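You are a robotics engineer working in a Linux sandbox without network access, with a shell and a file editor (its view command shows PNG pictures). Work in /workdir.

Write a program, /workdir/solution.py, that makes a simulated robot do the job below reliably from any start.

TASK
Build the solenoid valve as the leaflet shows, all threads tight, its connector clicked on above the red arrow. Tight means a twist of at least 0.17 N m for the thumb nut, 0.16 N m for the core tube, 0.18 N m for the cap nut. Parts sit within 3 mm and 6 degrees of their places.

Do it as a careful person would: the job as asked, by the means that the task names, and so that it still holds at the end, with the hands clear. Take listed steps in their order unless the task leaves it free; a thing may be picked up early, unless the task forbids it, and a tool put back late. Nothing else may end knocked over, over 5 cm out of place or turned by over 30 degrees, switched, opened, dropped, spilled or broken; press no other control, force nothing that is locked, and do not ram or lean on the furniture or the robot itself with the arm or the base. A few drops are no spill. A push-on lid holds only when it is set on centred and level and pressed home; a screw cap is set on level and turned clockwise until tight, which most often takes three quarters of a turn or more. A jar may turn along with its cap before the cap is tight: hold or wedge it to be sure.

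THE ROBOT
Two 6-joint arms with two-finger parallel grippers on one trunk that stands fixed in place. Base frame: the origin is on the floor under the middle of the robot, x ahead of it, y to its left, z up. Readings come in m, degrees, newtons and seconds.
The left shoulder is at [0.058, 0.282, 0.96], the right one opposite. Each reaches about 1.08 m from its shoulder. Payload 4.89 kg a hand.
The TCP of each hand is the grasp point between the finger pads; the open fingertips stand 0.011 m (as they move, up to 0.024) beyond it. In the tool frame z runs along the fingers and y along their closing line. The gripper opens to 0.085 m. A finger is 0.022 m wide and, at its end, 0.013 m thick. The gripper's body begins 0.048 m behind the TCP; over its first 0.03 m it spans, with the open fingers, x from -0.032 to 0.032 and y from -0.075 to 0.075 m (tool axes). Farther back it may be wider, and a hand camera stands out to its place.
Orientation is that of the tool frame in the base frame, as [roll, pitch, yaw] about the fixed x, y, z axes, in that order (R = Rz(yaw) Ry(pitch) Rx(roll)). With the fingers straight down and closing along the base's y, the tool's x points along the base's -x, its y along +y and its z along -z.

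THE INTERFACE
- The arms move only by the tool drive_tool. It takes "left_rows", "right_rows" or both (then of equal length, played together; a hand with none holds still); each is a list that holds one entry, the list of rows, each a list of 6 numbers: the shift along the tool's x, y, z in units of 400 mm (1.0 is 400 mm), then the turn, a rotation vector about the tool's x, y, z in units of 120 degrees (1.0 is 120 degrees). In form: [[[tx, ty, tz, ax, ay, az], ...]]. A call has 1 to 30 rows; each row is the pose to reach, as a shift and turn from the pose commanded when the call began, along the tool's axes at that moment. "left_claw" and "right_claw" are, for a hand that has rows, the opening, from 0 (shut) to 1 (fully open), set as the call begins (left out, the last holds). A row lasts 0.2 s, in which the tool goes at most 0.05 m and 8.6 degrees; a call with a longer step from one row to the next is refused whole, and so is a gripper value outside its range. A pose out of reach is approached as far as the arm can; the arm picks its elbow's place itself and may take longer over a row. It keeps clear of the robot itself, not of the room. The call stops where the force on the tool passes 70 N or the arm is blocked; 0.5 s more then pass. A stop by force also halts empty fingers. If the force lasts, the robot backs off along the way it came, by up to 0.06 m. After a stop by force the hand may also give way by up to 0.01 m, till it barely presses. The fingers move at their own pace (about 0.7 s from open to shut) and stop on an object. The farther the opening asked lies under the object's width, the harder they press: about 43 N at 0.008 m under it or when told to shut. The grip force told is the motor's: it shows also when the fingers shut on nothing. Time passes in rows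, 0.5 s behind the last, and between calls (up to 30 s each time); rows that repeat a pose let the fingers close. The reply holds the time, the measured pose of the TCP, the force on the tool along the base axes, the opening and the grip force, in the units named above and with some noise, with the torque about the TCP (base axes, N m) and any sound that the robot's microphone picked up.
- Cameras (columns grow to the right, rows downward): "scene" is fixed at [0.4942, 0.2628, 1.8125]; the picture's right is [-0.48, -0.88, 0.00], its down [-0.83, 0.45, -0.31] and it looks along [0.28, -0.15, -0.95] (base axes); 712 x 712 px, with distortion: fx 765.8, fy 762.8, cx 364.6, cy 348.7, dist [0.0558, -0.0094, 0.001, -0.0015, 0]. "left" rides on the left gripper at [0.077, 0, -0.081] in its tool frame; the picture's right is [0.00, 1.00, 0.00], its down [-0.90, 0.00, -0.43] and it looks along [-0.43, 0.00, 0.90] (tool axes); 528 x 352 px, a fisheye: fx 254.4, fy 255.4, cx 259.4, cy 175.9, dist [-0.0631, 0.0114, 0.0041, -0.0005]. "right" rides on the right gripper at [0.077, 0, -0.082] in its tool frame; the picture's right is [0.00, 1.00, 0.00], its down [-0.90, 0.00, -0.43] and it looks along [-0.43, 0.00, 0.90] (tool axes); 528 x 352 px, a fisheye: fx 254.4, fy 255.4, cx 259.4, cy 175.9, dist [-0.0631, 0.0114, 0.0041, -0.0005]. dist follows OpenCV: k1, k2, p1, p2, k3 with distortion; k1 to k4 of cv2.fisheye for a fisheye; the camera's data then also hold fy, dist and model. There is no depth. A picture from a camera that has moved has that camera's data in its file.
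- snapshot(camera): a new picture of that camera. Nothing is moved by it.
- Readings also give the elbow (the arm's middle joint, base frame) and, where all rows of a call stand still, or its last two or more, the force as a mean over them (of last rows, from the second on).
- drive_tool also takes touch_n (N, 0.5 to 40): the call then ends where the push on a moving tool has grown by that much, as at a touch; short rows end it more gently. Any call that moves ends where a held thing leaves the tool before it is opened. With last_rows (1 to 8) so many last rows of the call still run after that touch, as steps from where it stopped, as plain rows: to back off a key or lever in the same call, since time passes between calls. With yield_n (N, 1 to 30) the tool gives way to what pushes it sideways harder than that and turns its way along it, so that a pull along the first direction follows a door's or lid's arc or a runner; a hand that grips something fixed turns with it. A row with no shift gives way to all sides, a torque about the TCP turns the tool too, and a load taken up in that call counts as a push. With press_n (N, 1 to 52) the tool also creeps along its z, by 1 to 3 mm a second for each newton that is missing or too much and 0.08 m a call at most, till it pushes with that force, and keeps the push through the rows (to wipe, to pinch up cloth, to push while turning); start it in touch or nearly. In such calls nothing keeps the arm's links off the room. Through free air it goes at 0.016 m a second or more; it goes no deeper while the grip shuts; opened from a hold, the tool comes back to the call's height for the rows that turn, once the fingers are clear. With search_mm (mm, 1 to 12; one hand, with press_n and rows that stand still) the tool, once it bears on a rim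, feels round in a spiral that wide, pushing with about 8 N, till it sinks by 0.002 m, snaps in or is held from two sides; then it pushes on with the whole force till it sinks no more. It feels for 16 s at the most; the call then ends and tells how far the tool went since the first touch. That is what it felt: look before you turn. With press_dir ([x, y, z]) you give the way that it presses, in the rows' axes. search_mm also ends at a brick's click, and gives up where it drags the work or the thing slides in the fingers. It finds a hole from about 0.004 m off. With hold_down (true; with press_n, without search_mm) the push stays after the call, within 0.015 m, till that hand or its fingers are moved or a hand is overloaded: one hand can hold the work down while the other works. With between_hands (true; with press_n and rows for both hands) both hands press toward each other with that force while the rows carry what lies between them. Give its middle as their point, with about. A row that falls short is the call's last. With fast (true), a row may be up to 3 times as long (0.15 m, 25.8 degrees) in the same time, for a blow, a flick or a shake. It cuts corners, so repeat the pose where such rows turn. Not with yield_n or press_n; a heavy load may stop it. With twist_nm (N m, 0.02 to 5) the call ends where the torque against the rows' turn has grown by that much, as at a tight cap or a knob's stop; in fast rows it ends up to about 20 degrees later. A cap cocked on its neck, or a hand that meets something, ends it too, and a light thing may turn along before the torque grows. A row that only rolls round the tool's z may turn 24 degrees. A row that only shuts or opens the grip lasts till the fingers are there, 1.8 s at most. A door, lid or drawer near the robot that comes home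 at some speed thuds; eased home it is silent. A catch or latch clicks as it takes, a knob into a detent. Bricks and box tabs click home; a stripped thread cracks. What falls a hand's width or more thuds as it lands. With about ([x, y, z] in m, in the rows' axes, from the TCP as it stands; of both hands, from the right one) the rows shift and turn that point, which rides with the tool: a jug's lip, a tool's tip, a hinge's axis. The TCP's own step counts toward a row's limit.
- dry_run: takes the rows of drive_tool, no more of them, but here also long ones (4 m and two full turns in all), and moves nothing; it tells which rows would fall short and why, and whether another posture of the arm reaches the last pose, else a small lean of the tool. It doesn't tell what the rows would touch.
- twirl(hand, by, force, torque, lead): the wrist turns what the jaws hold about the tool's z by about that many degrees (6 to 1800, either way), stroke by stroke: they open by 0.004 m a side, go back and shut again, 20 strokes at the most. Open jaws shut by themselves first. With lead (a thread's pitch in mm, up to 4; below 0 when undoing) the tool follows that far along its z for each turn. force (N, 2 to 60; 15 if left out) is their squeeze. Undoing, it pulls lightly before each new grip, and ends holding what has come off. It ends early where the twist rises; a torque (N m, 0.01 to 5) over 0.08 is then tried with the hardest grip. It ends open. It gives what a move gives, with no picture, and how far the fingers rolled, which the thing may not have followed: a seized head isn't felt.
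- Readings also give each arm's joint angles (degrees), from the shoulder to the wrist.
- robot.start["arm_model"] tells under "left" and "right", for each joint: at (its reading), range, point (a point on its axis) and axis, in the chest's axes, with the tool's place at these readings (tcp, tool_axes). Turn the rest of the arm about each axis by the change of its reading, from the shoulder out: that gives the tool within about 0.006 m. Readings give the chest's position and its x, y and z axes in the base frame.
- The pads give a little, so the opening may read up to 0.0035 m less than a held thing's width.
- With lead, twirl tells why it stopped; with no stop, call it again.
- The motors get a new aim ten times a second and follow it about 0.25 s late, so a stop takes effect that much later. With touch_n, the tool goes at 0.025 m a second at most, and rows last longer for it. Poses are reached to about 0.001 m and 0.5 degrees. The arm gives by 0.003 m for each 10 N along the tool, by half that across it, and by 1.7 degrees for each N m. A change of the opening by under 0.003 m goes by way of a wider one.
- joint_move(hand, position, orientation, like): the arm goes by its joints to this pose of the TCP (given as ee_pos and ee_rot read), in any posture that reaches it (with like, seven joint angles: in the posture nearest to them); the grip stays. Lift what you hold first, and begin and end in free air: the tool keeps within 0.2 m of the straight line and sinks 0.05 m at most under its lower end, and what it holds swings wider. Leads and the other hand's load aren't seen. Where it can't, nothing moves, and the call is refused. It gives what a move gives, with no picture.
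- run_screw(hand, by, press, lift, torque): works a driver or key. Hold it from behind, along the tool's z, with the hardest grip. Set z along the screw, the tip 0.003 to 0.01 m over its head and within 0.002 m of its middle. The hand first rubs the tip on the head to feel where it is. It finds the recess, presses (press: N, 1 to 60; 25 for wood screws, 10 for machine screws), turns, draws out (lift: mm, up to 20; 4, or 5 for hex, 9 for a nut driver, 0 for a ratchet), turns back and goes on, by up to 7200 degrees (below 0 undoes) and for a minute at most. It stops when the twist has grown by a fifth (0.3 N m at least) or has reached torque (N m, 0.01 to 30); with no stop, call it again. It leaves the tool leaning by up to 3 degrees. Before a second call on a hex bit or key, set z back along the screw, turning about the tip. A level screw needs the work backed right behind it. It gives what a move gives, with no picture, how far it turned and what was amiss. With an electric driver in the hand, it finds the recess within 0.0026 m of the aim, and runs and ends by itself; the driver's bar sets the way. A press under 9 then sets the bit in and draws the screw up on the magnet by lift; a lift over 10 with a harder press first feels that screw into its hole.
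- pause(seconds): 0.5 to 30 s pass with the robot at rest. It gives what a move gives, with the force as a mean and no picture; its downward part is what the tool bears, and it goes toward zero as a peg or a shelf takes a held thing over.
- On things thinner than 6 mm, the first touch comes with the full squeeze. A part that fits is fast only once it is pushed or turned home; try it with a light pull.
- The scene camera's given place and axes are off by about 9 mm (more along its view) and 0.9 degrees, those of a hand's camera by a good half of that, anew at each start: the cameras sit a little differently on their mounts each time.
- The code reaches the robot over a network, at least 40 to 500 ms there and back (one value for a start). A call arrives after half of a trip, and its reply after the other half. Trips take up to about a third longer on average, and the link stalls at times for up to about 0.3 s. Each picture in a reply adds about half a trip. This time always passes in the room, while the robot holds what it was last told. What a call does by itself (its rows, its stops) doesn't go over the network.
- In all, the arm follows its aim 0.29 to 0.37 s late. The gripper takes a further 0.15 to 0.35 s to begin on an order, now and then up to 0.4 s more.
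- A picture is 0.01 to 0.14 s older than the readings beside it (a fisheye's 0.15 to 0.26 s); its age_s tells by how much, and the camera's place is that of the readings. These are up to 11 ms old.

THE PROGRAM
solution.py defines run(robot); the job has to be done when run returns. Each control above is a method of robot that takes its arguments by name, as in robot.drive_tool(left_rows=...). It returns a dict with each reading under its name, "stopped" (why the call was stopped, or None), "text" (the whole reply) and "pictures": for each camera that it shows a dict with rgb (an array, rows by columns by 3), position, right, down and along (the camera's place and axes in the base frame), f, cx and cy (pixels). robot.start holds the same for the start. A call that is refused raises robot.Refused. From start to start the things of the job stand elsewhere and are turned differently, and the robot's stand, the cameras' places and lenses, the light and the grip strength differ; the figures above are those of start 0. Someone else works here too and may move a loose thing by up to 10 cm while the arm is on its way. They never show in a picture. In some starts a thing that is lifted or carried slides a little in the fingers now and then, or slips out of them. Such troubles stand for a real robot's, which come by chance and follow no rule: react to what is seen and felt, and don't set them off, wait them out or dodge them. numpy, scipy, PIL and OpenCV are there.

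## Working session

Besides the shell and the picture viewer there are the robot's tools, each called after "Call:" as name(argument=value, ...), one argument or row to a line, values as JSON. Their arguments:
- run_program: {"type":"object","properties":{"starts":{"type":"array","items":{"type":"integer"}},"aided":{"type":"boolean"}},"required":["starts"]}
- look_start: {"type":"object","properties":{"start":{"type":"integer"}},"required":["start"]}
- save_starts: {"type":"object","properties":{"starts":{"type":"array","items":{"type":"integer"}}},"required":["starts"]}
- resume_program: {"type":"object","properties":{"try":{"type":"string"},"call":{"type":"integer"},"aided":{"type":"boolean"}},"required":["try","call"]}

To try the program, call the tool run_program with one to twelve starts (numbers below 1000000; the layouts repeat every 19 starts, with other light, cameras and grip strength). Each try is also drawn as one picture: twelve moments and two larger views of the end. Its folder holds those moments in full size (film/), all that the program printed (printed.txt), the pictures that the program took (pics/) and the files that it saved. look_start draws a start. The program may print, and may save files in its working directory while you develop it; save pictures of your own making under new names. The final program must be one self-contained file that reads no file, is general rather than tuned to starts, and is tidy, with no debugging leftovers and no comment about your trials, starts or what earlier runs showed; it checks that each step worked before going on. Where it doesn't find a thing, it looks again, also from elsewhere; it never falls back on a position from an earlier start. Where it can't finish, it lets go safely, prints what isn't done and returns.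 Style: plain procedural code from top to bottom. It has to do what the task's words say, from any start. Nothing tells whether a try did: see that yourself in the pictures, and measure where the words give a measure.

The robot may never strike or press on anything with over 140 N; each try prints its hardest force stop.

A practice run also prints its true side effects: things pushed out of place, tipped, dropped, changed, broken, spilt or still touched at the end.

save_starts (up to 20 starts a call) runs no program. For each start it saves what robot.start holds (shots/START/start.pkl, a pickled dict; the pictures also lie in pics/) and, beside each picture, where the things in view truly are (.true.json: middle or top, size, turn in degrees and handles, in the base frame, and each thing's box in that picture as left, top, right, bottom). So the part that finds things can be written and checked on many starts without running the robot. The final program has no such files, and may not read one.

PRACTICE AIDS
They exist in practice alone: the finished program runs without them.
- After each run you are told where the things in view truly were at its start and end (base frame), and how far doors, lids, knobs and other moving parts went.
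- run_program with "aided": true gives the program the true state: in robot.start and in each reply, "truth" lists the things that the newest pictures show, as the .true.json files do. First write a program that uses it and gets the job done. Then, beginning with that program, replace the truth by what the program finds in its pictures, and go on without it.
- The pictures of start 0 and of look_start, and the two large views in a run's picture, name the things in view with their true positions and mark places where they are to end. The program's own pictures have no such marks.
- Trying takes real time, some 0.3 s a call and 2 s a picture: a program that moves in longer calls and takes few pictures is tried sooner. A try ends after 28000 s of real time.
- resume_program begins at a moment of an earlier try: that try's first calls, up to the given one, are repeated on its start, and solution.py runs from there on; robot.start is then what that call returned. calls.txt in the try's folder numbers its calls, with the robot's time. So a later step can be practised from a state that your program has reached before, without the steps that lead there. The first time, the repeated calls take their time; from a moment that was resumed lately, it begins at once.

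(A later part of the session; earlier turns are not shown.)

```bash
cd /workdir && ls -la . src dev && wc -l src/* && cat src/a_head.py src/b_vision.py
```

```text
.:
total 56
drwxr-xr-x  9 agent agent  4096 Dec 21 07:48 .
drwxr-xr-x 22 root  root   4096 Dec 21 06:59 ..
drwxr-xr-x  2 agent agent  4096 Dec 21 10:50 dev
drwxr-xr-x  2 agent agent  4096 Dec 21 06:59 pics
drwxr-xr-x 17 agent agent  4096 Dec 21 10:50 runs
drwxr-xr-x 21 agent agent  4096 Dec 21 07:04 shots
-rw-r--r--  1 agent agent 19328 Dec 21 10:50 solution.py
drwxr-xr-x  2 agent agent  4096 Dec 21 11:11 src
drwxr-xr-x  3 agent agent  4096 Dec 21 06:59 start0
drwxr-xr-x  2 agent agent  4096 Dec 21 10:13 tmp

dev:
total 47584
drwxr-xr-x 2 agent agent     4096 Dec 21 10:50 .
drwxr-xr-x 9 agent agent     4096 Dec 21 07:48 ..
-rw-r--r-- 1 agent agent     1616 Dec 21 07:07 base.py
-rw-r--r-- 1 agent agent      328 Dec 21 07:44 cal0.npy
-rw-r--r-- 1 agent agent      938 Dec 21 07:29 cal1.py
-rw-r--r-- 1 agent agent     1531 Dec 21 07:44 cal2.py
-rw-r--r-- 1 agent agent     1233 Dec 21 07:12 cam.py
-rw-r--r-- 1 agent agent     1492 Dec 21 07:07 ex1.py
-rw-r--r-- 1 agent agent     2131 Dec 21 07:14 ex2.py
-rw-r--r-- 1 agent agent     1274 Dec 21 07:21 ex3.py
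-rw-r--r-- 1 agent agent     1854 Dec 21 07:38 ex4.py
-rw-r--r-- 1 agent agent 48622751 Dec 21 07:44 geo.pkl
-rw-r--r-- 1 agent agent     3111 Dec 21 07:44 geo.py
-rwxr-xr-x 1 agent agent      279 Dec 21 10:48 lg.sh
-rw-r--r-- 1 agent agent      462 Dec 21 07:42 load.py
-rw-r--r-- 1 agent agent     2518 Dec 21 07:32 mot.py
-rw-r--r-- 1 agent agent     7552 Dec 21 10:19 proto.py
-rw-r--r-- 1 agent agent     2156 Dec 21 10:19 rec.py
-rw-r--r-- 1 agent agent     1783 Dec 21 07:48 t1.py
-rw-r--r-- 1 agent agent      364 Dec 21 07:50 t2.py
-rw-r--r-- 1 agent agent      994 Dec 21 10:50 t3.py
-rw-r--r-- 1 agent agent     2483 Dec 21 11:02 tools.py
-rw-r--r-- 1 agent agent     6598 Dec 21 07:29 vis.py

src:
total 88
drwxr-xr-x 2 agent agent  4096 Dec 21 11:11 .
drwxr-xr-x 9 agent agent  4096 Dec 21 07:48 ..
-rw-r--r-- 1 agent agent  8447 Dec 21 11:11 a_head.py
-rw-r--r-- 1 agent agent  8371 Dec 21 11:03 b_vision.py
-rw-r--r-- 1 agent agent  9197 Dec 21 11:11 c_motion.py
-rw-r--r-- 1 agent agent 12433 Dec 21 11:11 d_survey.py
-rw-r--r-- 1 agent agent  9843 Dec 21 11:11 e_hold.py
-rw-r--r-- 1 agent agent 13650 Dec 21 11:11 f_build.py
  195 src/a_head.py
  169 src/b_vision.py
  218 src/c_motion.py
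  237 src/d_survey.py
  176 src/e_hold.py
  278 src/f_build.py
 1273 total
"""Builds the solenoid valve of the leaflet. Lengths are in mm, angles in degrees."""
import math
from collections import namedtuple
from functools import lru_cache
from types import SimpleNamespace

import cv2
import numpy as np
from scipy.spatial.transform import Rotation

HANDS = ('left', 'right')
S = SimpleNamespace()   # the robot, its newest readings and all that has been found out


# ---------------------------------------------------------------- frames and shapes

def frame(shift=(0, 0, 0), turn=(0, 0, 0)):
    T = np.eye(4)
    T[:3, :3] = cv2.Rodrigues(np.radians(np.asarray(turn, float)))[0]
    T[:3, 3] = shift
    return T


def inv(T):
    return np.linalg.inv(T)


def apply(T, points):
    return points @ T[:3, :3].T + T[:3, 3]


def wrap(angle, period=360):
    return (angle + period / 2) % period - period / 2


def norm(v):
    return np.linalg.norm(v, axis=-1)


def yaw_of(T):
    return math.degrees(math.atan2(T[1, 0], T[0, 0]))


def tilt_of(T):
    return math.degrees(math.acos(np.clip(T[2, 2], -1, 1)))


def apart(a, b):
    return math.dist(a[:2], b[:2])


def heading(yaw):
    return np.array([math.cos(math.radians(yaw)), math.sin(math.radians(yaw)), 0])


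def box(half_x, half_y, corner, z0, z1, x=0, y=0):
    """A shape is a tuple of such upright prisms; the last number tells solid from hollow."""
    return x, y, half_x, half_y, corner, z0, z1, 1


def rod(radius, z0, z1, x=0):
    return box(radius, radius, radius, z0, z1, x)


def bore(radius, z0, z1, x=0):
    return x, 0, radius, radius, radius, z0 - 0.01, z1 + 0.01, -1


def inside(shape, P, skin=0.15):
    found = np.zeros(P.shape[:-1], bool)
    for x, y, hx, hy, corner, z0, z1, sign in shape:
        off = np.hypot(np.maximum(abs(P[..., 0] - x) - hx + corner, 0),
                       np.maximum(abs(P[..., 1] - y) - hy + corner, 0)) - corner
        hit = (off < -sign * skin) & (P[..., 2] > z0 + sign * skin) & (P[..., 2] < z1 - sign * skin)
        found = found | hit if sign > 0 else found & ~hit
    return found


@lru_cache(None)
def outline(prism, step):
    """Evenly spaced points round a prism's cross-section, and the tangents there."""
    x, y, hx, hy, corner = prism[:5]
    angle = (np.arange(257) + 0.5) * np.pi / 128
    normal = np.c_[np.cos(angle), np.sin(angle)]
    path = (x, y) + np.sign(normal) * (hx - corner, hy - corner) + corner * normal
    run = np.r_[0, np.cumsum(norm(np.diff(path, axis=0)))]
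    at = np.linspace(0, run[-1], 4 * max(3, round(run[-1] / step / 4)), endpoint=False)
    points, ahead = (np.c_[np.interp(s, run, path[:, 0]), np.interp(s, run, path[:, 1])] for s in (at, at + 0.05))
    return points, (ahead - points) / norm(ahead - points)[:, None]


def seen_edges(shape, eye, step):
    """Points and tangents of the rims and side contours that an eye can see (shape's frame)."""
    points, tangents = [], []
    for prism in shape:
        rim, along = outline(prism, step)
        for z in prism[5:7]:
            points.append(np.c_[rim, np.full(len(rim), z)])
            tangents.append(np.c_[along, np.zeros(len(rim))])
        if prism[7] > 0:
            fine = outline(prism, 0.5)[0]
            ray, middle = fine - eye[:2], prism[:2] - eye[:2]
            side = np.arctan2(middle[0] * ray[:, 1] - middle[1] * ray[:, 0], ray @ middle)
            heights = np.arange(prism[5] + step / 2, prism[6], step)
            for i in (side.argmin(), side.argmax()):
                points.append(np.c_[np.tile(fine[i], (len(heights), 1)), heights])
                tangents.append(np.tile((0, 0, 1.0), (len(heights), 1)))
    points, tangents = np.vstack(points), np.vstack(tangents)
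    ray = (eye - points) / norm(eye - points)[:, None]
    keep = inside(shape, points, -0.2) & (norm(np.cross(ray, tangents)) > 0.3) & ~hidden(shape, points, eye)
    return points[keep], tangents[keep]


def hidden(shape, points, eye):
    ray = (eye - points) / norm(eye - points)[:, None]
    return inside(shape, points[:, None] + np.r_[0, np.geomspace(0.6, 90, 28)][:, None] * ray[:, None]).any(1)


@lru_cache(None)
def cloud(shape, step):
    """Points all over the outside of a shape."""
    points = []
    for prism in (p for p in shape if p[7] > 0):
        rim = outline(prism, step)[0]
        for z in np.linspace(prism[5], prism[6], math.ceil((prism[6] - prism[5]) / step) + 1):
            points.append(np.c_[rim, np.full(len(rim), z)])
        for share in np.arange(0, 1, step / max(prism[2:4])):
            ring = prism[:2] + share * (outline(prism, step / max(share, 0.01))[0] - prism[:2])
            points += [np.c_[ring, np.full(len(ring), z)] for z in prism[5:7]]
    return np.vstack(points)


def tip_reach(gap):
    """How far the fingertips stand beyond the TCP."""
    return math.sqrt(57.15 ** 2 - (gap / 2 - 5.85) ** 2) - 32.85


def hand_shape(gap):
    """Fingers, knuckles, links, palm, body, wrist and camera in the tool frame."""
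    half, tip = round(gap) / 2, tip_reach(round(gap))
    jaws = [prism for side in (-1, 1) for prism in (box(11.5, 7, 1, tip - 40, tip, 0, side * (half + 6.5)),
                                                    box(14, 10, 1, tip - 45, tip - 24, 0, side * (half + 16)),
                                                    box(20, 17, 1, -70, tip - 38, 0, side * (half + 16)))]
    return (*jaws, box(22, 40, 5, -60, -48), box(33, 64 + half / 4, 20, -100, -48), rod(46, -300, -62),
            box(35, 24, 5, -125, -60, 67))


# ---------------------------------------------------------------- the parts

STUD = 48.4     # the studs' distance from the valve's axis
PLUG = 36.4     # the plug's distance from the coil's axis, on the side of the red arrow (-y)

SHAPES = {
    'valve body': (box(85, 48, 0.5, 0, 7.5), box(60.2, 28.1, 4, 7.5, 39.8), bore(20.2, 34.2, 39.8),
                   bore(10, 16.5, 34.2), rod(3, 39.8, 59.3, STUD), rod(3, 39.8, 59.3, -STUD)),
    'strainer': (rod(8.3, 0, 15), rod(9.1, 15, 16.8), bore(6.5, 1, 16.8)),
    'diaphragm': (rod(18.9, 0.3, 3), rod(13, 3, 5), rod(5.8, 5, 16.6)),
    'large spring': (rod(8.4, 0, 16.5), bore(7, 0, 16.5)),
    'bonnet': (box(60.1, 28, 4, 0, 7.5), rod(17.6, 7.5, 21.2), rod(10.5, 21.2, 29.5), bore(8, 22, 29.5),
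               bore(3.75, 0, 7.5, STUD), bore(3.75, 0, 7.5, -STUD)),
    'thumb nut': (rod(12.1, 10.1, 22), rod(6.4, 0, 10.1), bore(3.4, 0, 22)),
    'plunger': (rod(6.8, 0, 31.8), rod(3.4, 31.8, 38.5)),
    'small spring': (rod(5.9, 0, 14.5), bore(4.7, 0, 14.5)),
    'core tube': (rod(9.4, 12.1, 60.7), rod(16.5, 0, 12.1), rod(3.3, 60.7, 73.7)),
    'coil': (box(22, 22, 6, 0, 41.9), box(13.7, 13.4, 1, 0, 11.4, 0, -35.4),
             box(7, 4.7, 1, 11.4, 18.8, 0, -PLUG), bore(10.2, 0, 41.9)),
    'coil ring': (rod(16, 0, 8.4), bore(10.5, 0, 8.4)),
    'cap nut': (rod(13.6, 0, 11.4), rod(9, 11.4, 14.8), bore(3.4, 0, 10)),
    'connector': (box(12.7, 10.85, 1.5, 0, 29.7), box(5.3, 5.5, 1, 14.5, 21.5, 0, -16.3), rod(3.7, 29.7, 29.9)),
}
EITHER_WAY_UP = ('large spring', 'small spring', 'coil ring')

# How an upright part is held: which of its prisms, and how far up it the fingertips end.
GRIPS = {'valve body': (1, 13), 'strainer': (0, 10.5), 'diaphragm': (2, 8), 'large spring': (0, 3.5),
         'bonnet': (1, 9.5), 'thumb nut': (0, 10), 'plunger': (0, 11), 'small spring': (0, 2), 'core tube': (0, 25),
         'coil': (0, 15), 'coil ring': (0, 1.8), 'cap nut': (0, 2), 'connector': (0, 12)}

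# The leaflet's steps. Heights are those of the part's foot over the bench: where it enters, where it stops while
# it is held, and where it ends. For a thread, tips is the fingertips' height while turning.
Step = namedtuple('Step', 'name mouth stop seat x y tips', defaults=(0, 0, None))
STEPS = (Step('strainer', 34.2, 29.3, 16.3),
         Step('diaphragm', 39.8, 34, 34),
         Step('large spring', 50.8, 39.2, 39.2),
         Step('bonnet', 59.5, 39.9, 39.9),
         Step('thumb nut', 59.5, 54.2, 47.6, x=STUD, tips=63.5),
         Step('thumb nut', 59.5, 54.2, 47.6, x=-STUD, tips=63.5),
         Step('plunger', 69.5, 61.9, 61.9),
         Step('small spring', 100.5, 93.7, 93.7),
         Step('core tube', 108.3, 66.1, 62, tips=90),
         Step('coil', 122.7, 74.6, 74.6),
         Step('coil ring', 122.7, 116.8, 116.8),
         Step('cap nut', 135.7, 132.4, 125.8, tips=129),
         Step('connector', 93.5, 92, 86.6, y=-PLUG))
PITCH = 1.0     # of all threads
TIGHT = 0.26    # N m, well over what each thread needs


# ---------------------------------------------------------------- pictures

def make_view(hand, picture, tool_pose, gap):
    """A picture with its camera, a map of its edges' directions (as doubled angles), and where it shows bare mat."""
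    given = np.eye(4)
    u, _, v = np.linalg.svd(np.array([picture['right'], picture['down'], picture['along']]).T)
    given[:3, :3], given[:3, 3] = u @ v, np.asarray(picture['position']) * 1000
    rgb = picture['rgb'].astype(np.float32)
    level = np.sqrt(cv2.GaussianBlur(rgb, (0, 0), 0.6) + 10)
    gx, gy = cv2.Scharr(level, -1, 1, 0) / 16, cv2.Scharr(level, -1, 0, 1) / 16
    energy = (gx * gx + gy * gy).sum(2)
    field = np.dstack([(gx * gx - gy * gy).sum(2), (2 * gx * gy).sum(2)]) / (energy + 0.35)[..., None]
    view = SimpleNamespace(hand=hand, given=given, rgb=rgb, field=field, tool=tool_pose, gap=gap,
                           focal=np.array([picture['f'], picture['fy']]), dist=np.asarray(picture['dist']),
                           centre=np.array([picture['cx'], picture['cy']]))
    view.fingers = grown(silhouette(view, hand_shape(gap)[:-3], tool_pose), 3)
    view.mat = bare_mat(view, energy)
    return view


def grown(image, radius):
    return cv2.dilate(image, cv2.getStructuringElement(cv2.MORPH_ELLIPSE, (2 * radius + 1,) * 2))


def tint(rgb):
    """How red and how blue a colour is, whatever its brightness."""
    level = np.log(rgb + 12)
    return level[..., ::2] - level[..., 1:2]


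def bare_mat(view, energy):
    """The wide, smooth stretches of the picture that have the mat's colour."""
    rough = cv2.GaussianBlur(energy, (0, 0), 0.8)
    colour = cv2.GaussianBlur(view.rgb, (0, 0), 1.2)
    tints = tint(colour)
    likely = (view.fingers == 0) & (colour[..., 1] > 40) & (tints[..., 0] < 0)
    plain = (rough < 0.18 + 3 * np.median(rough[likely])) & (colour[..., 1] > 25)
    plain &= norm(tints - np.median(tints[likely & plain], 0)) < 0.13
    _, patches, stats, _ = cv2.connectedComponentsWithStats(1 - grown(np.uint8(~plain), 1), connectivity=4)
    return grown(np.uint8((stats[patches, 4] > 2500) & (patches > 0)), 2)


def silhouette(view, shape, pose):
    mask = np.zeros(view.rgb.shape[:2], np.uint8)
    to_camera = inv(camera(view)) @ pose
    for prism in (p for p in shape if p[7] > 0):
        rim = outline(prism, 3)[0]
        ends = np.vstack([np.c_[rim, np.full(len(rim), z)] for z in prism[5:7]])
        corners = np.int32(pixels(view, apply(to_camera, ends)) * 16)
        cv2.fillConvexPoly(mask, cv2.convexHull(corners), 1, shift=4)
    return mask


def camera(view):
    return view.given @ S.mount[view.hand]


def pixels(view, Q):
    """Fisheye projection of points given in the camera's frame."""
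    k = view.dist
    r = np.hypot(Q[..., 0], Q[..., 1]) + 1e-9
    angle = np.arctan2(r, Q[..., 2])
    a2 = angle * angle
    scale = angle * (1 + a2 * (k[0] + a2 * (k[1] + a2 * (k[2] + a2 * k[3])))) / r
    return Q[..., :2] * scale[..., None] * view.focal + view.centre


def sample(image, uv, how=cv2.INTER_LINEAR):
    return cv2.remap(image, uv.astype(np.float32), None, how)


def in_sight(view, points):
    """The pixels of base-frame points, and which of them lie in the picture and not behind the fingers."""
    Q = apply(inv(camera(view)), points)
    uv = pixels(view, Q)
    framed = ((uv > 4) & (uv < np.array(view.rgb.shape[1::-1]) - 5)).all(-1) & (Q[..., 2] > 0.52 * norm(Q))
    column, row = np.moveaxis(np.int32(uv + 0.5) * framed[..., None], -1, 0)
    local = apply(inv(view.tool), points)
    between = (abs(local[..., 1]) < view.gap / 2 - 1) & (norm(local) < 60)
    return uv, framed & (between | (view.fingers[row, column] == 0))


def model_edges(view, shape, pose, step, cover=()):
    """The edges of a posed shape in a view: points, pixels, pixel normals, and the pixels' change with the points."""
    eye = camera(view)
    points, tangents = seen_edges(shape, apply(inv(pose), eye[:3, 3]), step)
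    points, tangents = apply(pose, points), tangents @ pose[:3, :3].T
    uv, keep = in_sight(view, points)
    for other, other_pose in cover:
        keep &= ~hidden(other, apply(inv(other_pose), points), apply(inv(other_pose), eye[:3, 3]))
    points, tangents, uv = points[keep], tangents[keep], uv[keep]
    slope = (pixels(view, apply(inv(eye), points[:, None] + 0.01 * np.eye(3))) - uv[:, None]) / 0.01
    along = np.einsum('ni,nij->nj', tangents, slope)
    return points, uv, np.c_[-along[:, 1], along[:, 0]] / norm(along)[:, None], slope


def edge_support(view, uv, normals, field=None):
    """For each point: near 1 where the picture has an edge with that normal, near 0 on plain or rough ground."""
    found = sample(view.field if field is None else field, uv)
    return found[..., 0] * (normals[:, 0] ** 2 - normals[:, 1] ** 2) + found[..., 1] * 2 * normals.prod(1)


def edge_offsets(view, uv, normals, window):
    """How far along its normal the edge near each point lies, in pixels, and how sure that is."""
    s = np.arange(-2.5 * window - 1, 2.5 * window + 1.01, 0.25)
    profile = sample(view.rgb, uv[:, None] + s[:, None] * normals[:, None], cv2.INTER_CUBIC)
    rise = norm(profile[:, 4:] - profile[:, :-4]) / np.sqrt(profile.mean(2).clip(0)[:, 2:-2] + 10)
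    weight = rise ** 3 * np.exp(-0.5 * (s[2:-2] / window) ** 2) + 1e-9
    weight /= weight.sum(1)[:, None]
    peak = (weight * rise).sum(1)
    return weight @ s[2:-2], peak ** 2 / (peak ** 2 + 1.5 ** 2)


def support(views, shape, pose, cover=()):
    """The share of a posed shape's edges that the views bear out."""
    found = [edge_support(view, uv[None], normals)[0] for view in views
             for _, uv, normals, _ in [model_edges(view, shape, pose, 1.5, cover)] if len(uv)]
    return float(np.concatenate(found).mean()) if found else 0.0


def slide(views, shape, pose, reach, step=1.0, cover=()):
    """The best level shift of a pose, searched on a grid; gives the pose and its support."""
    ticks = np.arange(-reach, reach + 0.1, step)
    shifts = np.stack(np.meshgrid(ticks, ticks), -1).reshape(-1, 2)
    total, count = np.zeros(len(shifts)), 1e-6
    for view in views:
        _, uv, normals, slope = model_edges(view, shape, pose, max(2.0, shape[0][2] / 10), cover)
        if len(uv):
            blur = 0.5 * step * float(np.abs(slope[:, :2]).max())
            field = cv2.GaussianBlur(view.field, (0, 0), blur)
            total += edge_support(view, uv + np.tensordot(shifts, slope[:, :2], (1, 1)), normals, field).sum(1)
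            count += len(uv)
    best = total.argmax()
    return frame((*shifts[best], 0)) @ pose, total[best] / count


def fit(views, shape, pose, give, windows=(2, 1.5, 1, 1, 0.7, 0.7), cover=(), mount_give=(0,) * 6):
    """Draws a pose onto the pictured edges. give: how far it may go along and about x, y, z (base axes).
    With mount_give the camera's seat on the hand is fitted too."""
    stiffness = 0.5 / (np.r_[give, mount_give] + 1e-6) ** 2
    gone = np.zeros(12)
    for window in windows:
        rows, offsets, weights = [], [], []
        for view in views:
            points, uv, normals, slope = model_edges(view, shape, pose, 1.0 + shape[0][2] / 60, cover)
            if len(uv):
                pull = np.einsum('nij,nj->ni', slope, normals)
                eye = camera(view)
                on_camera = pull @ eye[:3, :3]
                rows.append(np.c_[pull, np.radians(np.cross(points - pose[:3, 3], pull)),
                                  -on_camera, -np.radians(np.cross(apply(inv(eye), points), on_camera))])
                offset, sure = edge_offsets(view, uv, normals, window)
                offsets.append(offset)
                weights.append(sure)
        if not rows:
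            break
        J, offset, sure = np.vstack(rows), np.concatenate(offsets), np.concatenate(weights)
        change = np.zeros(12)
        for _ in range(3):
            weight = sure / (1 + ((offset - J @ change) / (0.6 * window)) ** 2)
            change = np.linalg.solve(J.T @ (J * weight[:, None]) + np.diag(stiffness),
                                     J.T @ (weight * offset) - stiffness * gone)
        gone += change
        pose = frame(pose[:3, 3] + change[:3], change[3:6]) @ frame(-pose[:3, 3]) @ pose
        if any(mount_give):
            S.mount[views[0].hand] = S.mount[views[0].hand] @ frame(change[6:9], change[9:])
    return pose
```

```bash
cd /workdir && cat src/c_motion.py src/d_survey.py
```

```text
# ---------------------------------------------------------------- moving a hand

class Trouble(Exception):
    """A step did not go as meant."""


def tool(hand):
    pose = frame(np.array(S.last[hand + '_ee_pos']) * 1000)
    pose[:3, :3] = Rotation.from_euler('xyz', S.last[hand + '_ee_rot'], degrees=True).as_matrix()
    return pose


def gap(hand):
    return S.last[hand + '_finger_gap'] * 1000


def force(hand):
    return np.array(S.last.get(hand + '_mean force') or S.last[hand + '_contact_force'])


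def tool_at(stance):
    """A stance is x, y, z, yaw and lean. With yaw 0 the camera is on the robot's side and lean tips the fingers ahead."""
    return frame(stance[:3], (0, 0, stance[3])) @ frame(turn=(0, 180 - stance[4], 0))


def stance_of(hand):
    pose, joints = tool(hand), S.last[hand + '_joint angles']
    wound = (joints[6] - joints[0]) * (1 if hand == 'left' else -1)
    yaw = wound + wrap(math.degrees(math.atan2(-pose[0, 1], pose[1, 1])) - wound)
    return np.r_[pose[:3, 3], yaw, math.degrees(math.atan2(-pose[2, 0], -pose[2, 2]))]


def drive(hand, steps, opening=None, **stops):
    """Plays poses given relative to the tool; tells why the call stopped early, if it did."""
    rows = [[*(T[:3, 3] / 400), *(Rotation.from_matrix(T[:3, :3]).as_rotvec(degrees=True) / 120)] for T in steps]
    order = {hand + '_rows': [np.round(rows, 7).tolist()]}
    if opening is not None:
        order[hand + '_claw'] = float(np.clip(opening / 85, 0, 1))
    S.last = S.robot.drive_tool(**order, **stops)
    return S.last['stopped']


def follow(hand, stances, opening=None, **stops):
    """Plays stances, one a row."""
    for first in range(0, len(stances), 28):
        back = inv(tool(hand))
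        stopped = drive(hand, [back @ tool_at(stance) for stance in stances[first:first + 28]], opening, **stops)
        if stopped:
            raise Trouble(f'the {hand} hand was stopped: {stopped}')
    if norm(tool(hand)[:3, 3] - stances[-1][:3]) > 6:
        raise Trouble(f'the {hand} hand fell short of its aim')


def shift(hand, way, pace=40, **stops):
    """Shifts the tool along the base axes without turning it."""
    way = tool(hand)[:3, :3].T @ way
    count = int(np.clip(math.ceil(norm(way) / pace), 1, 29))
    return drive(hand, [frame(way * min(k + 1, count) / count) for k in range(count + 1)], **stops)


def set_fingers(hand, opening):
    drive(hand, [np.eye(4)] * 3, opening)


def centre(hand, point, goal, within):
    """Nudges the tool till a point of it stands over the goal. Single moves scatter, so the readings decide."""
    for attempt in range(10):
        pose = tool(hand)
        miss = np.r_[goal[:2] - apply(pose, point)[:2], 0]
        if norm(miss) < within * (1 + attempt / 10):
            return
        way, hop = pose[:3, :3].T @ miss * (1 if norm(miss) > 1.2 else 0.6), pose[2, :3] * 2.5
        drive(hand, [frame(way + hop), frame(way), frame(way)])


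def look(hand):
    picture = S.robot.snapshot(camera=hand)['pictures'][hand]
    return make_view(hand, picture, tool(hand), gap(hand))


# ---------------------------------------------------------------- reach and room

CELL = 2
GROUND = np.stack(np.meshgrid(np.arange(300, 1400, CELL), np.arange(-900, 900, CELL), [0], indexing='ij'), -1)[:, :, 0]
MARGINS = (2, 4, 8, 12, 20)
SIDE = {'left': 1, 'right': -1}


def cells(points):
    index = np.rint((points[..., :2] - GROUND[0, 0, :2]) / CELL).astype(int)
    return index[..., 0].clip(0, GROUND.shape[0] - 1), index[..., 1].clip(0, GROUND.shape[1] - 1)


def heights(without=()):
    """A map of how high things stand on the bench."""
    tops = S.clutter.copy()
    for thing in S.things:
        if not any(thing is other for other in without):
            points = apply(thing.pose, cloud(shape_of(thing), 1.5))
            np.maximum.at(tops, cells(points), points[:, 2] - S.table)
    return tops


def terrain(without=()):
    """That map, widened by each of the margins."""
    tops = heights(without)
    return {margin: grown(tops, margin // CELL) for margin in MARGINS}


def bearing(hand, place):
    return math.degrees(math.atan2(*(place[:2] - S.shoulder[hand][:2])[::-1]))


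def wrist_joints(hand, stance, spare=0):
    """Places along the forearm and wrist at a stance, or None if the arm can't take it with so many mm to spare."""
    axis = tool_at(stance)[:3, 2]
    wrist = stance[:3] - 242 * axis
    ray = wrist - S.shoulder[hand]
    pan = bearing(hand, wrist) + SIDE[hand] * math.degrees(math.asin(min(1, 133 / norm(ray[:2]))))
    across = heading(pan + 90)
    out = np.cross(axis, across)
    knuckle = wrist - 100 * out / norm(out)
    arm = knuckle + SIDE[hand] * 133 * across - S.shoulder[hand]
    if not 330 < norm(arm) < 814 - spare or abs(stance[3] - pan) > 164:
        return None
    forearm = S.shoulder[hand] + np.outer((1, 0.87, 0.74), arm)
    return np.vstack([forearm, wrist, knuckle, knuckle - 25 * out, (knuckle + forearm[0]) / 2])


def bulk(hand, stance, opening, load=None):
    """Points on the arm, the hand and what it holds, with their heights over the bench. None if out of reach."""
    joints = wrist_joints(hand, stance)
    if joints is None:
        return None
    pose = tool_at(stance)
    points = [apply(pose, cloud(hand_shape(opening), 7)), *(joints[:, None] + cloud((rod(42, -46, 0),), 14))]
    if load:
        points.append(apply(pose @ load.in_tool, cloud(shape_of(load), 5)))
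    return np.vstack(points) - (0, 0, S.table)


def room(hand, stance, opening, maps, load=None):
    """The widest margin that the hand keeps from all things at a stance; 0 if it doesn't fit or reach."""
    points = bulk(hand, stance, opening, load)
    if points is None:
        return 0
    at = cells(points)
    return max([margin for margin in MARGINS if (maps[margin][at] - points[:, 2]).max() < 0.5 or
                not maps[margin][at].any()], default=0)


def route(hand, goal, opening, maps, load=None):
    """Stances that lead over all things to just above the goal, no higher than needed. None if there is no way."""
    start, best = stance_of(hand), (np.inf, None)
    lift = 13 if load else 18
    for pull in (0, 130):
        corners = np.array([start] + [s - np.r_[pull * heading(bearing(hand, s)), 0, 0] for s in (start, goal)] + [goal])
        way = resampled(corners * (1, 1, 0, 1, 1), 12, 6)
        way[:, 2] = np.linspace(start[2], goal[2], len(way))
        floors = np.full((3, len(way)), np.inf)
        for i, stance in enumerate(way):
            points = bulk(hand, np.r_[stance[:2], min(stance[2], S.table + 130), stance[3:]], opening, load)
            if points is not None:
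                at = cells(points)
                floors[:, i] = [(maps[margin][at] - points[:, 2]).max() for margin in (12, 8, 4)]
        floors += np.minimum(way[:, 2], S.table + 130) + lift
        for tightness, floor in enumerate(floors):
            floor = np.maximum(floor, np.r_[start[2], np.zeros(len(way) - 2), goal[2]] if load else way[:, 2])
            floor = np.minimum(np.maximum.accumulate(floor), np.maximum.accumulate(floor[::-1])[::-1])
            floor = (floor - 14 * abs(np.arange(len(way)) - np.arange(len(way))[:, None])).max(1)
            path = np.c_[way[:, :2], floor, way[:, 3:]]
            cost = floor.max() + floor[-1] + 60 * tightness + pull
            if cost < best[0] and all(wrist_joints(hand, stance) is not None for stance in path):
                best = cost, path
        if best[1] is not None and best[0] < 2 * max(start[2], goal[2]) + 230:
            break
    return best[1]


def resampled(corners, pace, turn):
    run = np.diff(corners, axis=0)
    rows = np.r_[0, np.cumsum(np.maximum(norm(run[:, :3]) / pace, norm(run[:, 3:]) / turn) + 1e-9)]
    at = np.linspace(0, rows[-1], math.ceil(rows[-1]) + 1)
    return np.array([np.interp(at, rows, column) for column in corners.T]).T


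def travel(hand, goal, opening=85, without=()):
    """Takes a hand over all things to a stance, or to as little above it as is clear of them."""
    other = HANDS[hand == 'left']
    if apart(tool(other)[:3, 3], parking(other)) > 30 and apart(goal, parking(hand)) > 30:
        travel(other, parking(other))
    load = S.held[hand]
    opening = gap(hand) if load else opening
    path = route(hand, goal, max(opening, gap(hand)), terrain([load, *without]), load)
    if path is None:
        raise Trouble(f'no free way for the {hand} hand')
    pace = 16 if load else 36
    rows = np.vstack([resampled(np.array([stance_of(hand), path[0]]), pace, 7), resampled(path, pace, 7.6), path[-1]])
    if load:
        follow(hand, rows[1:])
        check_grip(hand)
    else:
        if abs(opening - gap(hand)) > 3 and path[0, 2] > stance_of(hand)[2] + 3:
            shift(hand, (0, 0, path[0, 2] - stance_of(hand)[2]))
            rows = np.vstack([resampled(path, pace, 7.6), path[-1]])
        follow(hand, np.vstack([rows[1:], rows[-1]]), opening)


def parking(hand):
    return np.array([430, 520 * SIDE[hand], S.table + 240, 0, 0])


def check_grip(hand):
    if gap(hand) < S.held[hand].width - 3:
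        name, S.held[hand] = S.held[hand].name, None
        raise Trouble(f'the {name} is not in the fingers')


# ---------------------------------------------------------------- finding the things

def new_thing(name, pose, extra=()):
    return SimpleNamespace(name=name, pose=pose, extra=extra)


def shape_of(thing):
    """A thing's shape; the valve's grows with what is built on it."""
    return SHAPES[thing.name] + thing.extra


def middle_of(thing):
    return apply(thing.pose, cloud(SHAPES[thing.name], 3)).mean(0)


def is_round(prism):
    return prism[2] == prism[4]


@lru_cache(None)
def rest_poses(name):
    """The ways in which a part can lie on the bench, upright first."""
    points, poses = cloud(SHAPES[name], 1.0), [np.eye(4)]
    for spin in (0,) if is_round(SHAPES[name][0]) else (0, 90, 180, 270):
        profile = apply(frame(turn=(0, 0, spin)), points)[:, ::2]
        hull = cv2.convexHull(np.float32(profile))[:, 0]
        for a, b in zip(hull, np.roll(hull, -1, 0)):
            tilt = math.degrees(math.atan2(*(b - a)[::-1]))
            stable = norm(b - a) > 6 and 0.05 < (profile.mean(0) - a) @ (b - a) / norm(b - a) ** 2 < 0.95
            if stable and (20 < tilt < 175 or abs(tilt) > 175 and spin == 0 and name not in EITHER_WAY_UP):
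                turned = frame(turn=(0, tilt, 0)) @ frame(turn=(0, 0, spin))
                lying = apply(turned, points)
                poses.append(frame(-np.r_[lying.mean(0)[:2], lying[:, 2].min()]) @ turned)
    return poses


def ground_cover(views, things):
    """For each cell of the bench: whether it is seen past these things, and whether it is seen to be bare."""
    bare, seen, ground = 0, 0, np.float32(GROUND + (0, 0, S.table + 3))
    for view in views:
        uv, sighted = in_sight(view, ground)
        ray = camera(view)[:3, 3] - ground
        behind = sum((silhouette(view, shape_of(thing), thing.pose) for thing in things), np.zeros_like(view.mat))
        weight = sighted * (ray[..., 2] / norm(ray)) ** 3 * (sample(grown(behind, 3), uv, cv2.INTER_NEAREST) == 0)
        bare, seen = bare + weight * sample(view.mat, uv, cv2.INTER_NEAREST), seen + weight
    return seen > 0.06, (seen > 0.06) & (bare > 0.25 * seen)


def lumps(seen, bare):
    """The middles and radii of the covered patches of the bench, leaving out its edges and the like."""
    covered = np.uint8(seen & ~bare & (GROUND[..., 0] > 530) & (abs(GROUND[..., 1]) < 660))
    lines = sum(cv2.morphologyEx(covered, cv2.MORPH_OPEN, np.ones(size)) for size in ((1, 141), (141, 1)))
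    depth = cv2.distanceTransform(np.uint8(covered > lines), cv2.DIST_L2, 5) * CELL
    peaks, found = (depth == grown(depth, 4)) & (depth > 3.9), []
    for radius, place in sorted(zip(depth[peaks], GROUND[peaks].tolist()), reverse=True):
        if all(apart(place, other) > 1.3 * wide + 4 for other, wide in found):
            found.append((place, radius))
    return [(np.array(place) + (0, 0, S.table), radius) for place, radius in found]


def nearest(views, place, count):
    """The views that show a place best."""
    corners = place + np.array([(12, 0, 0), (-12, 0, 0), (0, 12, 0), (0, -12, 0), (0, 0, 25)])
    clear = [view for view in views if in_sight(view, corners)[1].all()]
    return sorted(clear, key=lambda view: norm(camera(view)[:3, 3] - place))[:count]


def likeness(views, shape, pose):
    """How well a posed shape explains the views: by its edges, and by filling its patch of the picture."""
    shares = []
    for view in views:
        mask = silhouette(view, shape, pose) > 0
        if mask.any():
            covered = (view.mat == 0) & (view.fingers == 0)
            reach = cv2.distanceTransform(np.uint8(~mask), cv2.DIST_L2, 3)
            shares.append(covered[mask].mean() - 0.6 * covered[(reach > 4) & (reach < 9)].mean())
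    return support(views, shape, pose) * max(np.mean(shares or [0]), 0)


def match(views, shape, place, rests, reach):
    """The best likeness and pose of a shape near a place, lying in one of these ways."""
    best = (0, None)
    for rest in rests:
        turns = not is_round(shape[0]) or 5 < tilt_of(rest) < 175
        step = 6 if shape[0][2] > 50 else 15
        starts = [frame(place, (0, 0, yaw)) @ rest for yaw in range(0, 360 if turns else 1, step)]
        found = [slide(views[:2], shape, start, reach, max(1.5, reach / 12)) for start in starts]
        for pose, _ in sorted(found, key=lambda f: -f[1])[:3]:
            pose = fit(views, shape, slide(views, shape, pose, 4)[0], (3, 3, 0, 0, 0, 8 * turns), (3, 2, 1.5, 1))
            best = max(best, (likeness(views, shape, pose), pose), key=lambda b: b[0])
    return best


def recognise(views, things, wanted, upright, least):
    """Adds to the things those wanted parts that a patch on the bench resembles enough, the likeliest first."""
    offers = []
    for place, radius in lumps(*ground_cover(views, things)):
        chosen = nearest(views, place, 4)
        for name in set(wanted) if chosen else ():
            wide, long = (max(pick(prism[2:4]) for prism in SHAPES[name]) for pick in (min, max))
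            if (wide - 6 if upright else min(wide / 2, 4)) < radius < wide + 14 and \
                    not any(name == other and apart(place, there) < 15 for other, there in S.ruled_out):
                shape = SHAPES[name] + (S.valve.extra if name == 'valve body' else ())
                rests = rest_poses(name)[:1 if upright else None]
                offers.append((*match(chosen, shape, place, rests, long - wide + 14), name))
    for score, pose, name in sorted(offers, key=lambda offer: -offer[0]):
        if score > least and name in wanted:
            thing = new_thing(name, pose, S.valve.extra if name == 'valve body' else ())
            if all(apart(middle_of(thing), middle_of(other)) > 18 for other in things):
                wanted.remove(name)
                things.append(thing)
                note('seen', name, round(score, 2), pose[:3, 3], round(yaw_of(pose)), round(tilt_of(pose)))


def clutter_of(seen, bare, things):
    """How high to take all else on the bench to be: like the leaflet, it rises behind its front edge."""
    unknown, behind_mat = ~bare, np.maximum.accumulate(bare, 0)
    for thing in things:
        unknown &= seen | (norm(GROUND[..., :2] - middle_of(thing)[:2]) > shape_of(thing)[0][2] * 1.2 + 45)
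    unknown = cv2.morphologyEx(np.uint8(unknown & behind_mat), cv2.MORPH_OPEN, np.ones((4, 4))) > 0
    rows = np.arange(len(GROUND))[:, None]
    depth = (rows - np.maximum.accumulate(np.where(unknown, 0, rows), 0)) * CELL
    return np.float32(unknown * np.minimum(15 + 1.9 * depth, np.where(GROUND[..., 0] > 850, 280, 45)))


def sweep(hand, number):
    """Pictures of a hand's half of the bench; each sweep looks from other places."""
    side, aside, height = SIDE[hand], (0, 70, -50)[number % 3], S.table + (160, 140, 180)[number % 3]
    plan = [(660, y, 90) for y in (520, 370, 200, 30)] + [(850, y, -90) for y in (100, 280, 460)]
    return [view_from(hand, (x, side * (y + aside), height, side * (yaw - aside / 2), 0)) for x, y, yaw in plan]


def view_from(hand, stance):
    """A picture from a stance, or from as near to it as the arm gets freely."""
    stance, maps = np.array(stance, float), terrain()
    for _ in range(20):
        raised = stance + (0, 0, 40, 0, 0)
        if wrist_joints(hand, raised, 4) is not None and room(hand, raised, 85, maps) >= 12:
            break
        stance[:3] += (0, 0, 6) - 12 * heading(bearing(hand, stance))
    travel(hand, stance)
    return look(hand)


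def survey(needed):
    """Finds the valve and all parts that are still to be built, and maps what else stands on the bench."""
    for _ in range(3):
        views = [view for hand in HANDS for view in sweep(hand, S.sweeps)]
        S.sweeps += 1
        things, wanted = [], [step.name for step in STEPS[S.done:]]
        for hand in HANDS if not S.calibrated else ():
            recognise([view for view in views if view.hand == hand], things, ['valve body'] * (not things), True, 0.3)
        if not S.calibrated and things:
            S.valve, S.things = things[0], things
            S.clutter = np.maximum(clutter_of(*ground_cover(views, things), things), 80)
            calibrate()
        things = []
        recognise(views, things, ['valve body'], True, 0.3)
        if not things:
            continue
        S.valve, S.sighted = things[0], {}
        recognise(views, things, wanted, True, 0.45)
        recognise(views, things, wanted, not S.disturbed, 0.16)
        S.things, S.clutter = things, clutter_of(*ground_cover(views, things), things)
        S.area = S.area or cv2.boundingRect(np.float32([thing.pose[:2, 3] for thing in things]))
        S.disturbed = S.disturbed or bool(wanted)
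        if needed not in wanted:
            return face_arrow(views)
    raise Trouble(f'the {needed} or the valve body is not to be seen')


def face_arrow(views):
    """Turns the valve's pose so that the red arrow is on its -y side."""
    patch = np.array([(x, y, 7.5) for x in np.arange(-12, 12.1, 1) for y in np.arange(-47, -29, 1)])
    reds = []
    for pose in (S.valve.pose, S.valve.pose @ frame(turn=(0, 0, 180))):
        count = 0
        for view in nearest(views, pose[:3, 3], 8):
            uv, sighted = in_sight(view, apply(pose, patch))
            tints = tint(sample(view.rgb, uv[None])[0])
            count += (sighted & (tints[:, 0] > 0.55) & (tints[:, 0] + tints[:, 1] > 0.35)).sum()
        reds.append((count, pose))
    note('arrow', reds[0][0], reds[1][0])
    (less, _), (more, pose) = sorted(reds, key=lambda red: red[0])
    if more < 3 * less + 15:
        raise Trouble('the red arrow is not to be seen')
    S.valve.pose = pose


def views_of_valve(hand, plan):
    """Pictures from stances given as distance ahead and aside, height, yaw and lean, as the arm faces the valve."""
    place = S.valve.pose[:3, 3]
    facing = bearing(hand, place) + 9 * SIDE[hand]
    return [view_from(hand, (*(place + ahead * heading(facing) + aside * heading(facing + 90) + (0, 0, height)),
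                             facing + yaw, lean)) for ahead, aside, height, yaw, lean in plan]


def calibrate():
    """Finds from pictures of the valve body how each camera really sits on its hand."""
    shape, give, mount_give = SHAPES['valve body'], (9, 9, 6, 0, 0, 3), (5, 5, 5, 0.5, 0.5, 0.5)
    S.views = {}
    for hand in HANDS:
        views = views_of_valve(hand, ((-30, 0, 110, 0, 35), (0, -60, 110, -20, 0), (0, 0, 100, -45, 0),
                                      (0, 0, 100, -135, 0), (-60, 0, 150, -155, 0), (0, 60, 110, 20, 0),
                                      (0, 0, 100, 45, 0), (0, 0, 100, 135, 0)))
        tries = []
        for seat in [(x, y, 0) for x in (-8, 0, 8) for y in (-8, 0, 8)]:
            S.mount[hand] = frame(seat)
            pose = slide(views[1::2], shape, S.valve.pose, 16, 2)[0]
            pose = fit(views[1::2], shape, pose, give, (6, 4, 3, 2), mount_give=mount_give)
            tries.append((support(views[1::2], shape, pose), S.mount[hand], pose))
        _, S.mount[hand], pose = max(tries, key=lambda t: t[0])
        pose = fit(views, shape, pose, give, (3, 2, 2, 1.5, 1, 1, 1, 0.7, 0.7, 0.7), mount_give=mount_give)
        note('calibrated', hand, pose[:3, 3], yaw_of(pose), S.mount[hand][:3, 3], [round(support([v], shape, pose), 2) for v in views])
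        if min(support([view], shape, pose) for view in views) < 0.4:
            S.mount[hand] = np.eye(4)
            raise Trouble('the pictures of the valve body disagree')
        S.valve.pose, S.level[hand], S.views[hand] = pose, pose[2, 3], views
    S.calibrated, S.table = True, np.mean(list(S.level.values()))


def sight_valve(hand):
    """The valve's pose as this arm's own readings have it."""
    if hand not in S.sighted:
        shape, pose = shape_of(S.valve), S.valve.pose.copy()
        pose[2, 3] = S.level[hand]
        views = S.views.pop(hand, None)
        if not views or support(views, shape, slide(views, shape, pose, 2)[0]) < 0.5:
            views = views_of_valve(hand, [(0, 0, 100, yaw, 0) for yaw in (-135, -45, 45, 135)])
        pose = fit(views, shape, slide(views, shape, pose, 12, 1.5)[0], (3, 3, 0, 0, 0, 4), (4, 3, 2, 1.5, 1, 0.7, 0.7))
        note('sighted', hand, pose[:3, 3], yaw_of(pose), support(views, shape, pose))
        if support(views, shape, pose) < 0.4:
            raise Trouble('the valve is not where it was')
        S.valve.pose = S.sighted[hand] = pose
    return S.sighted[hand]
```

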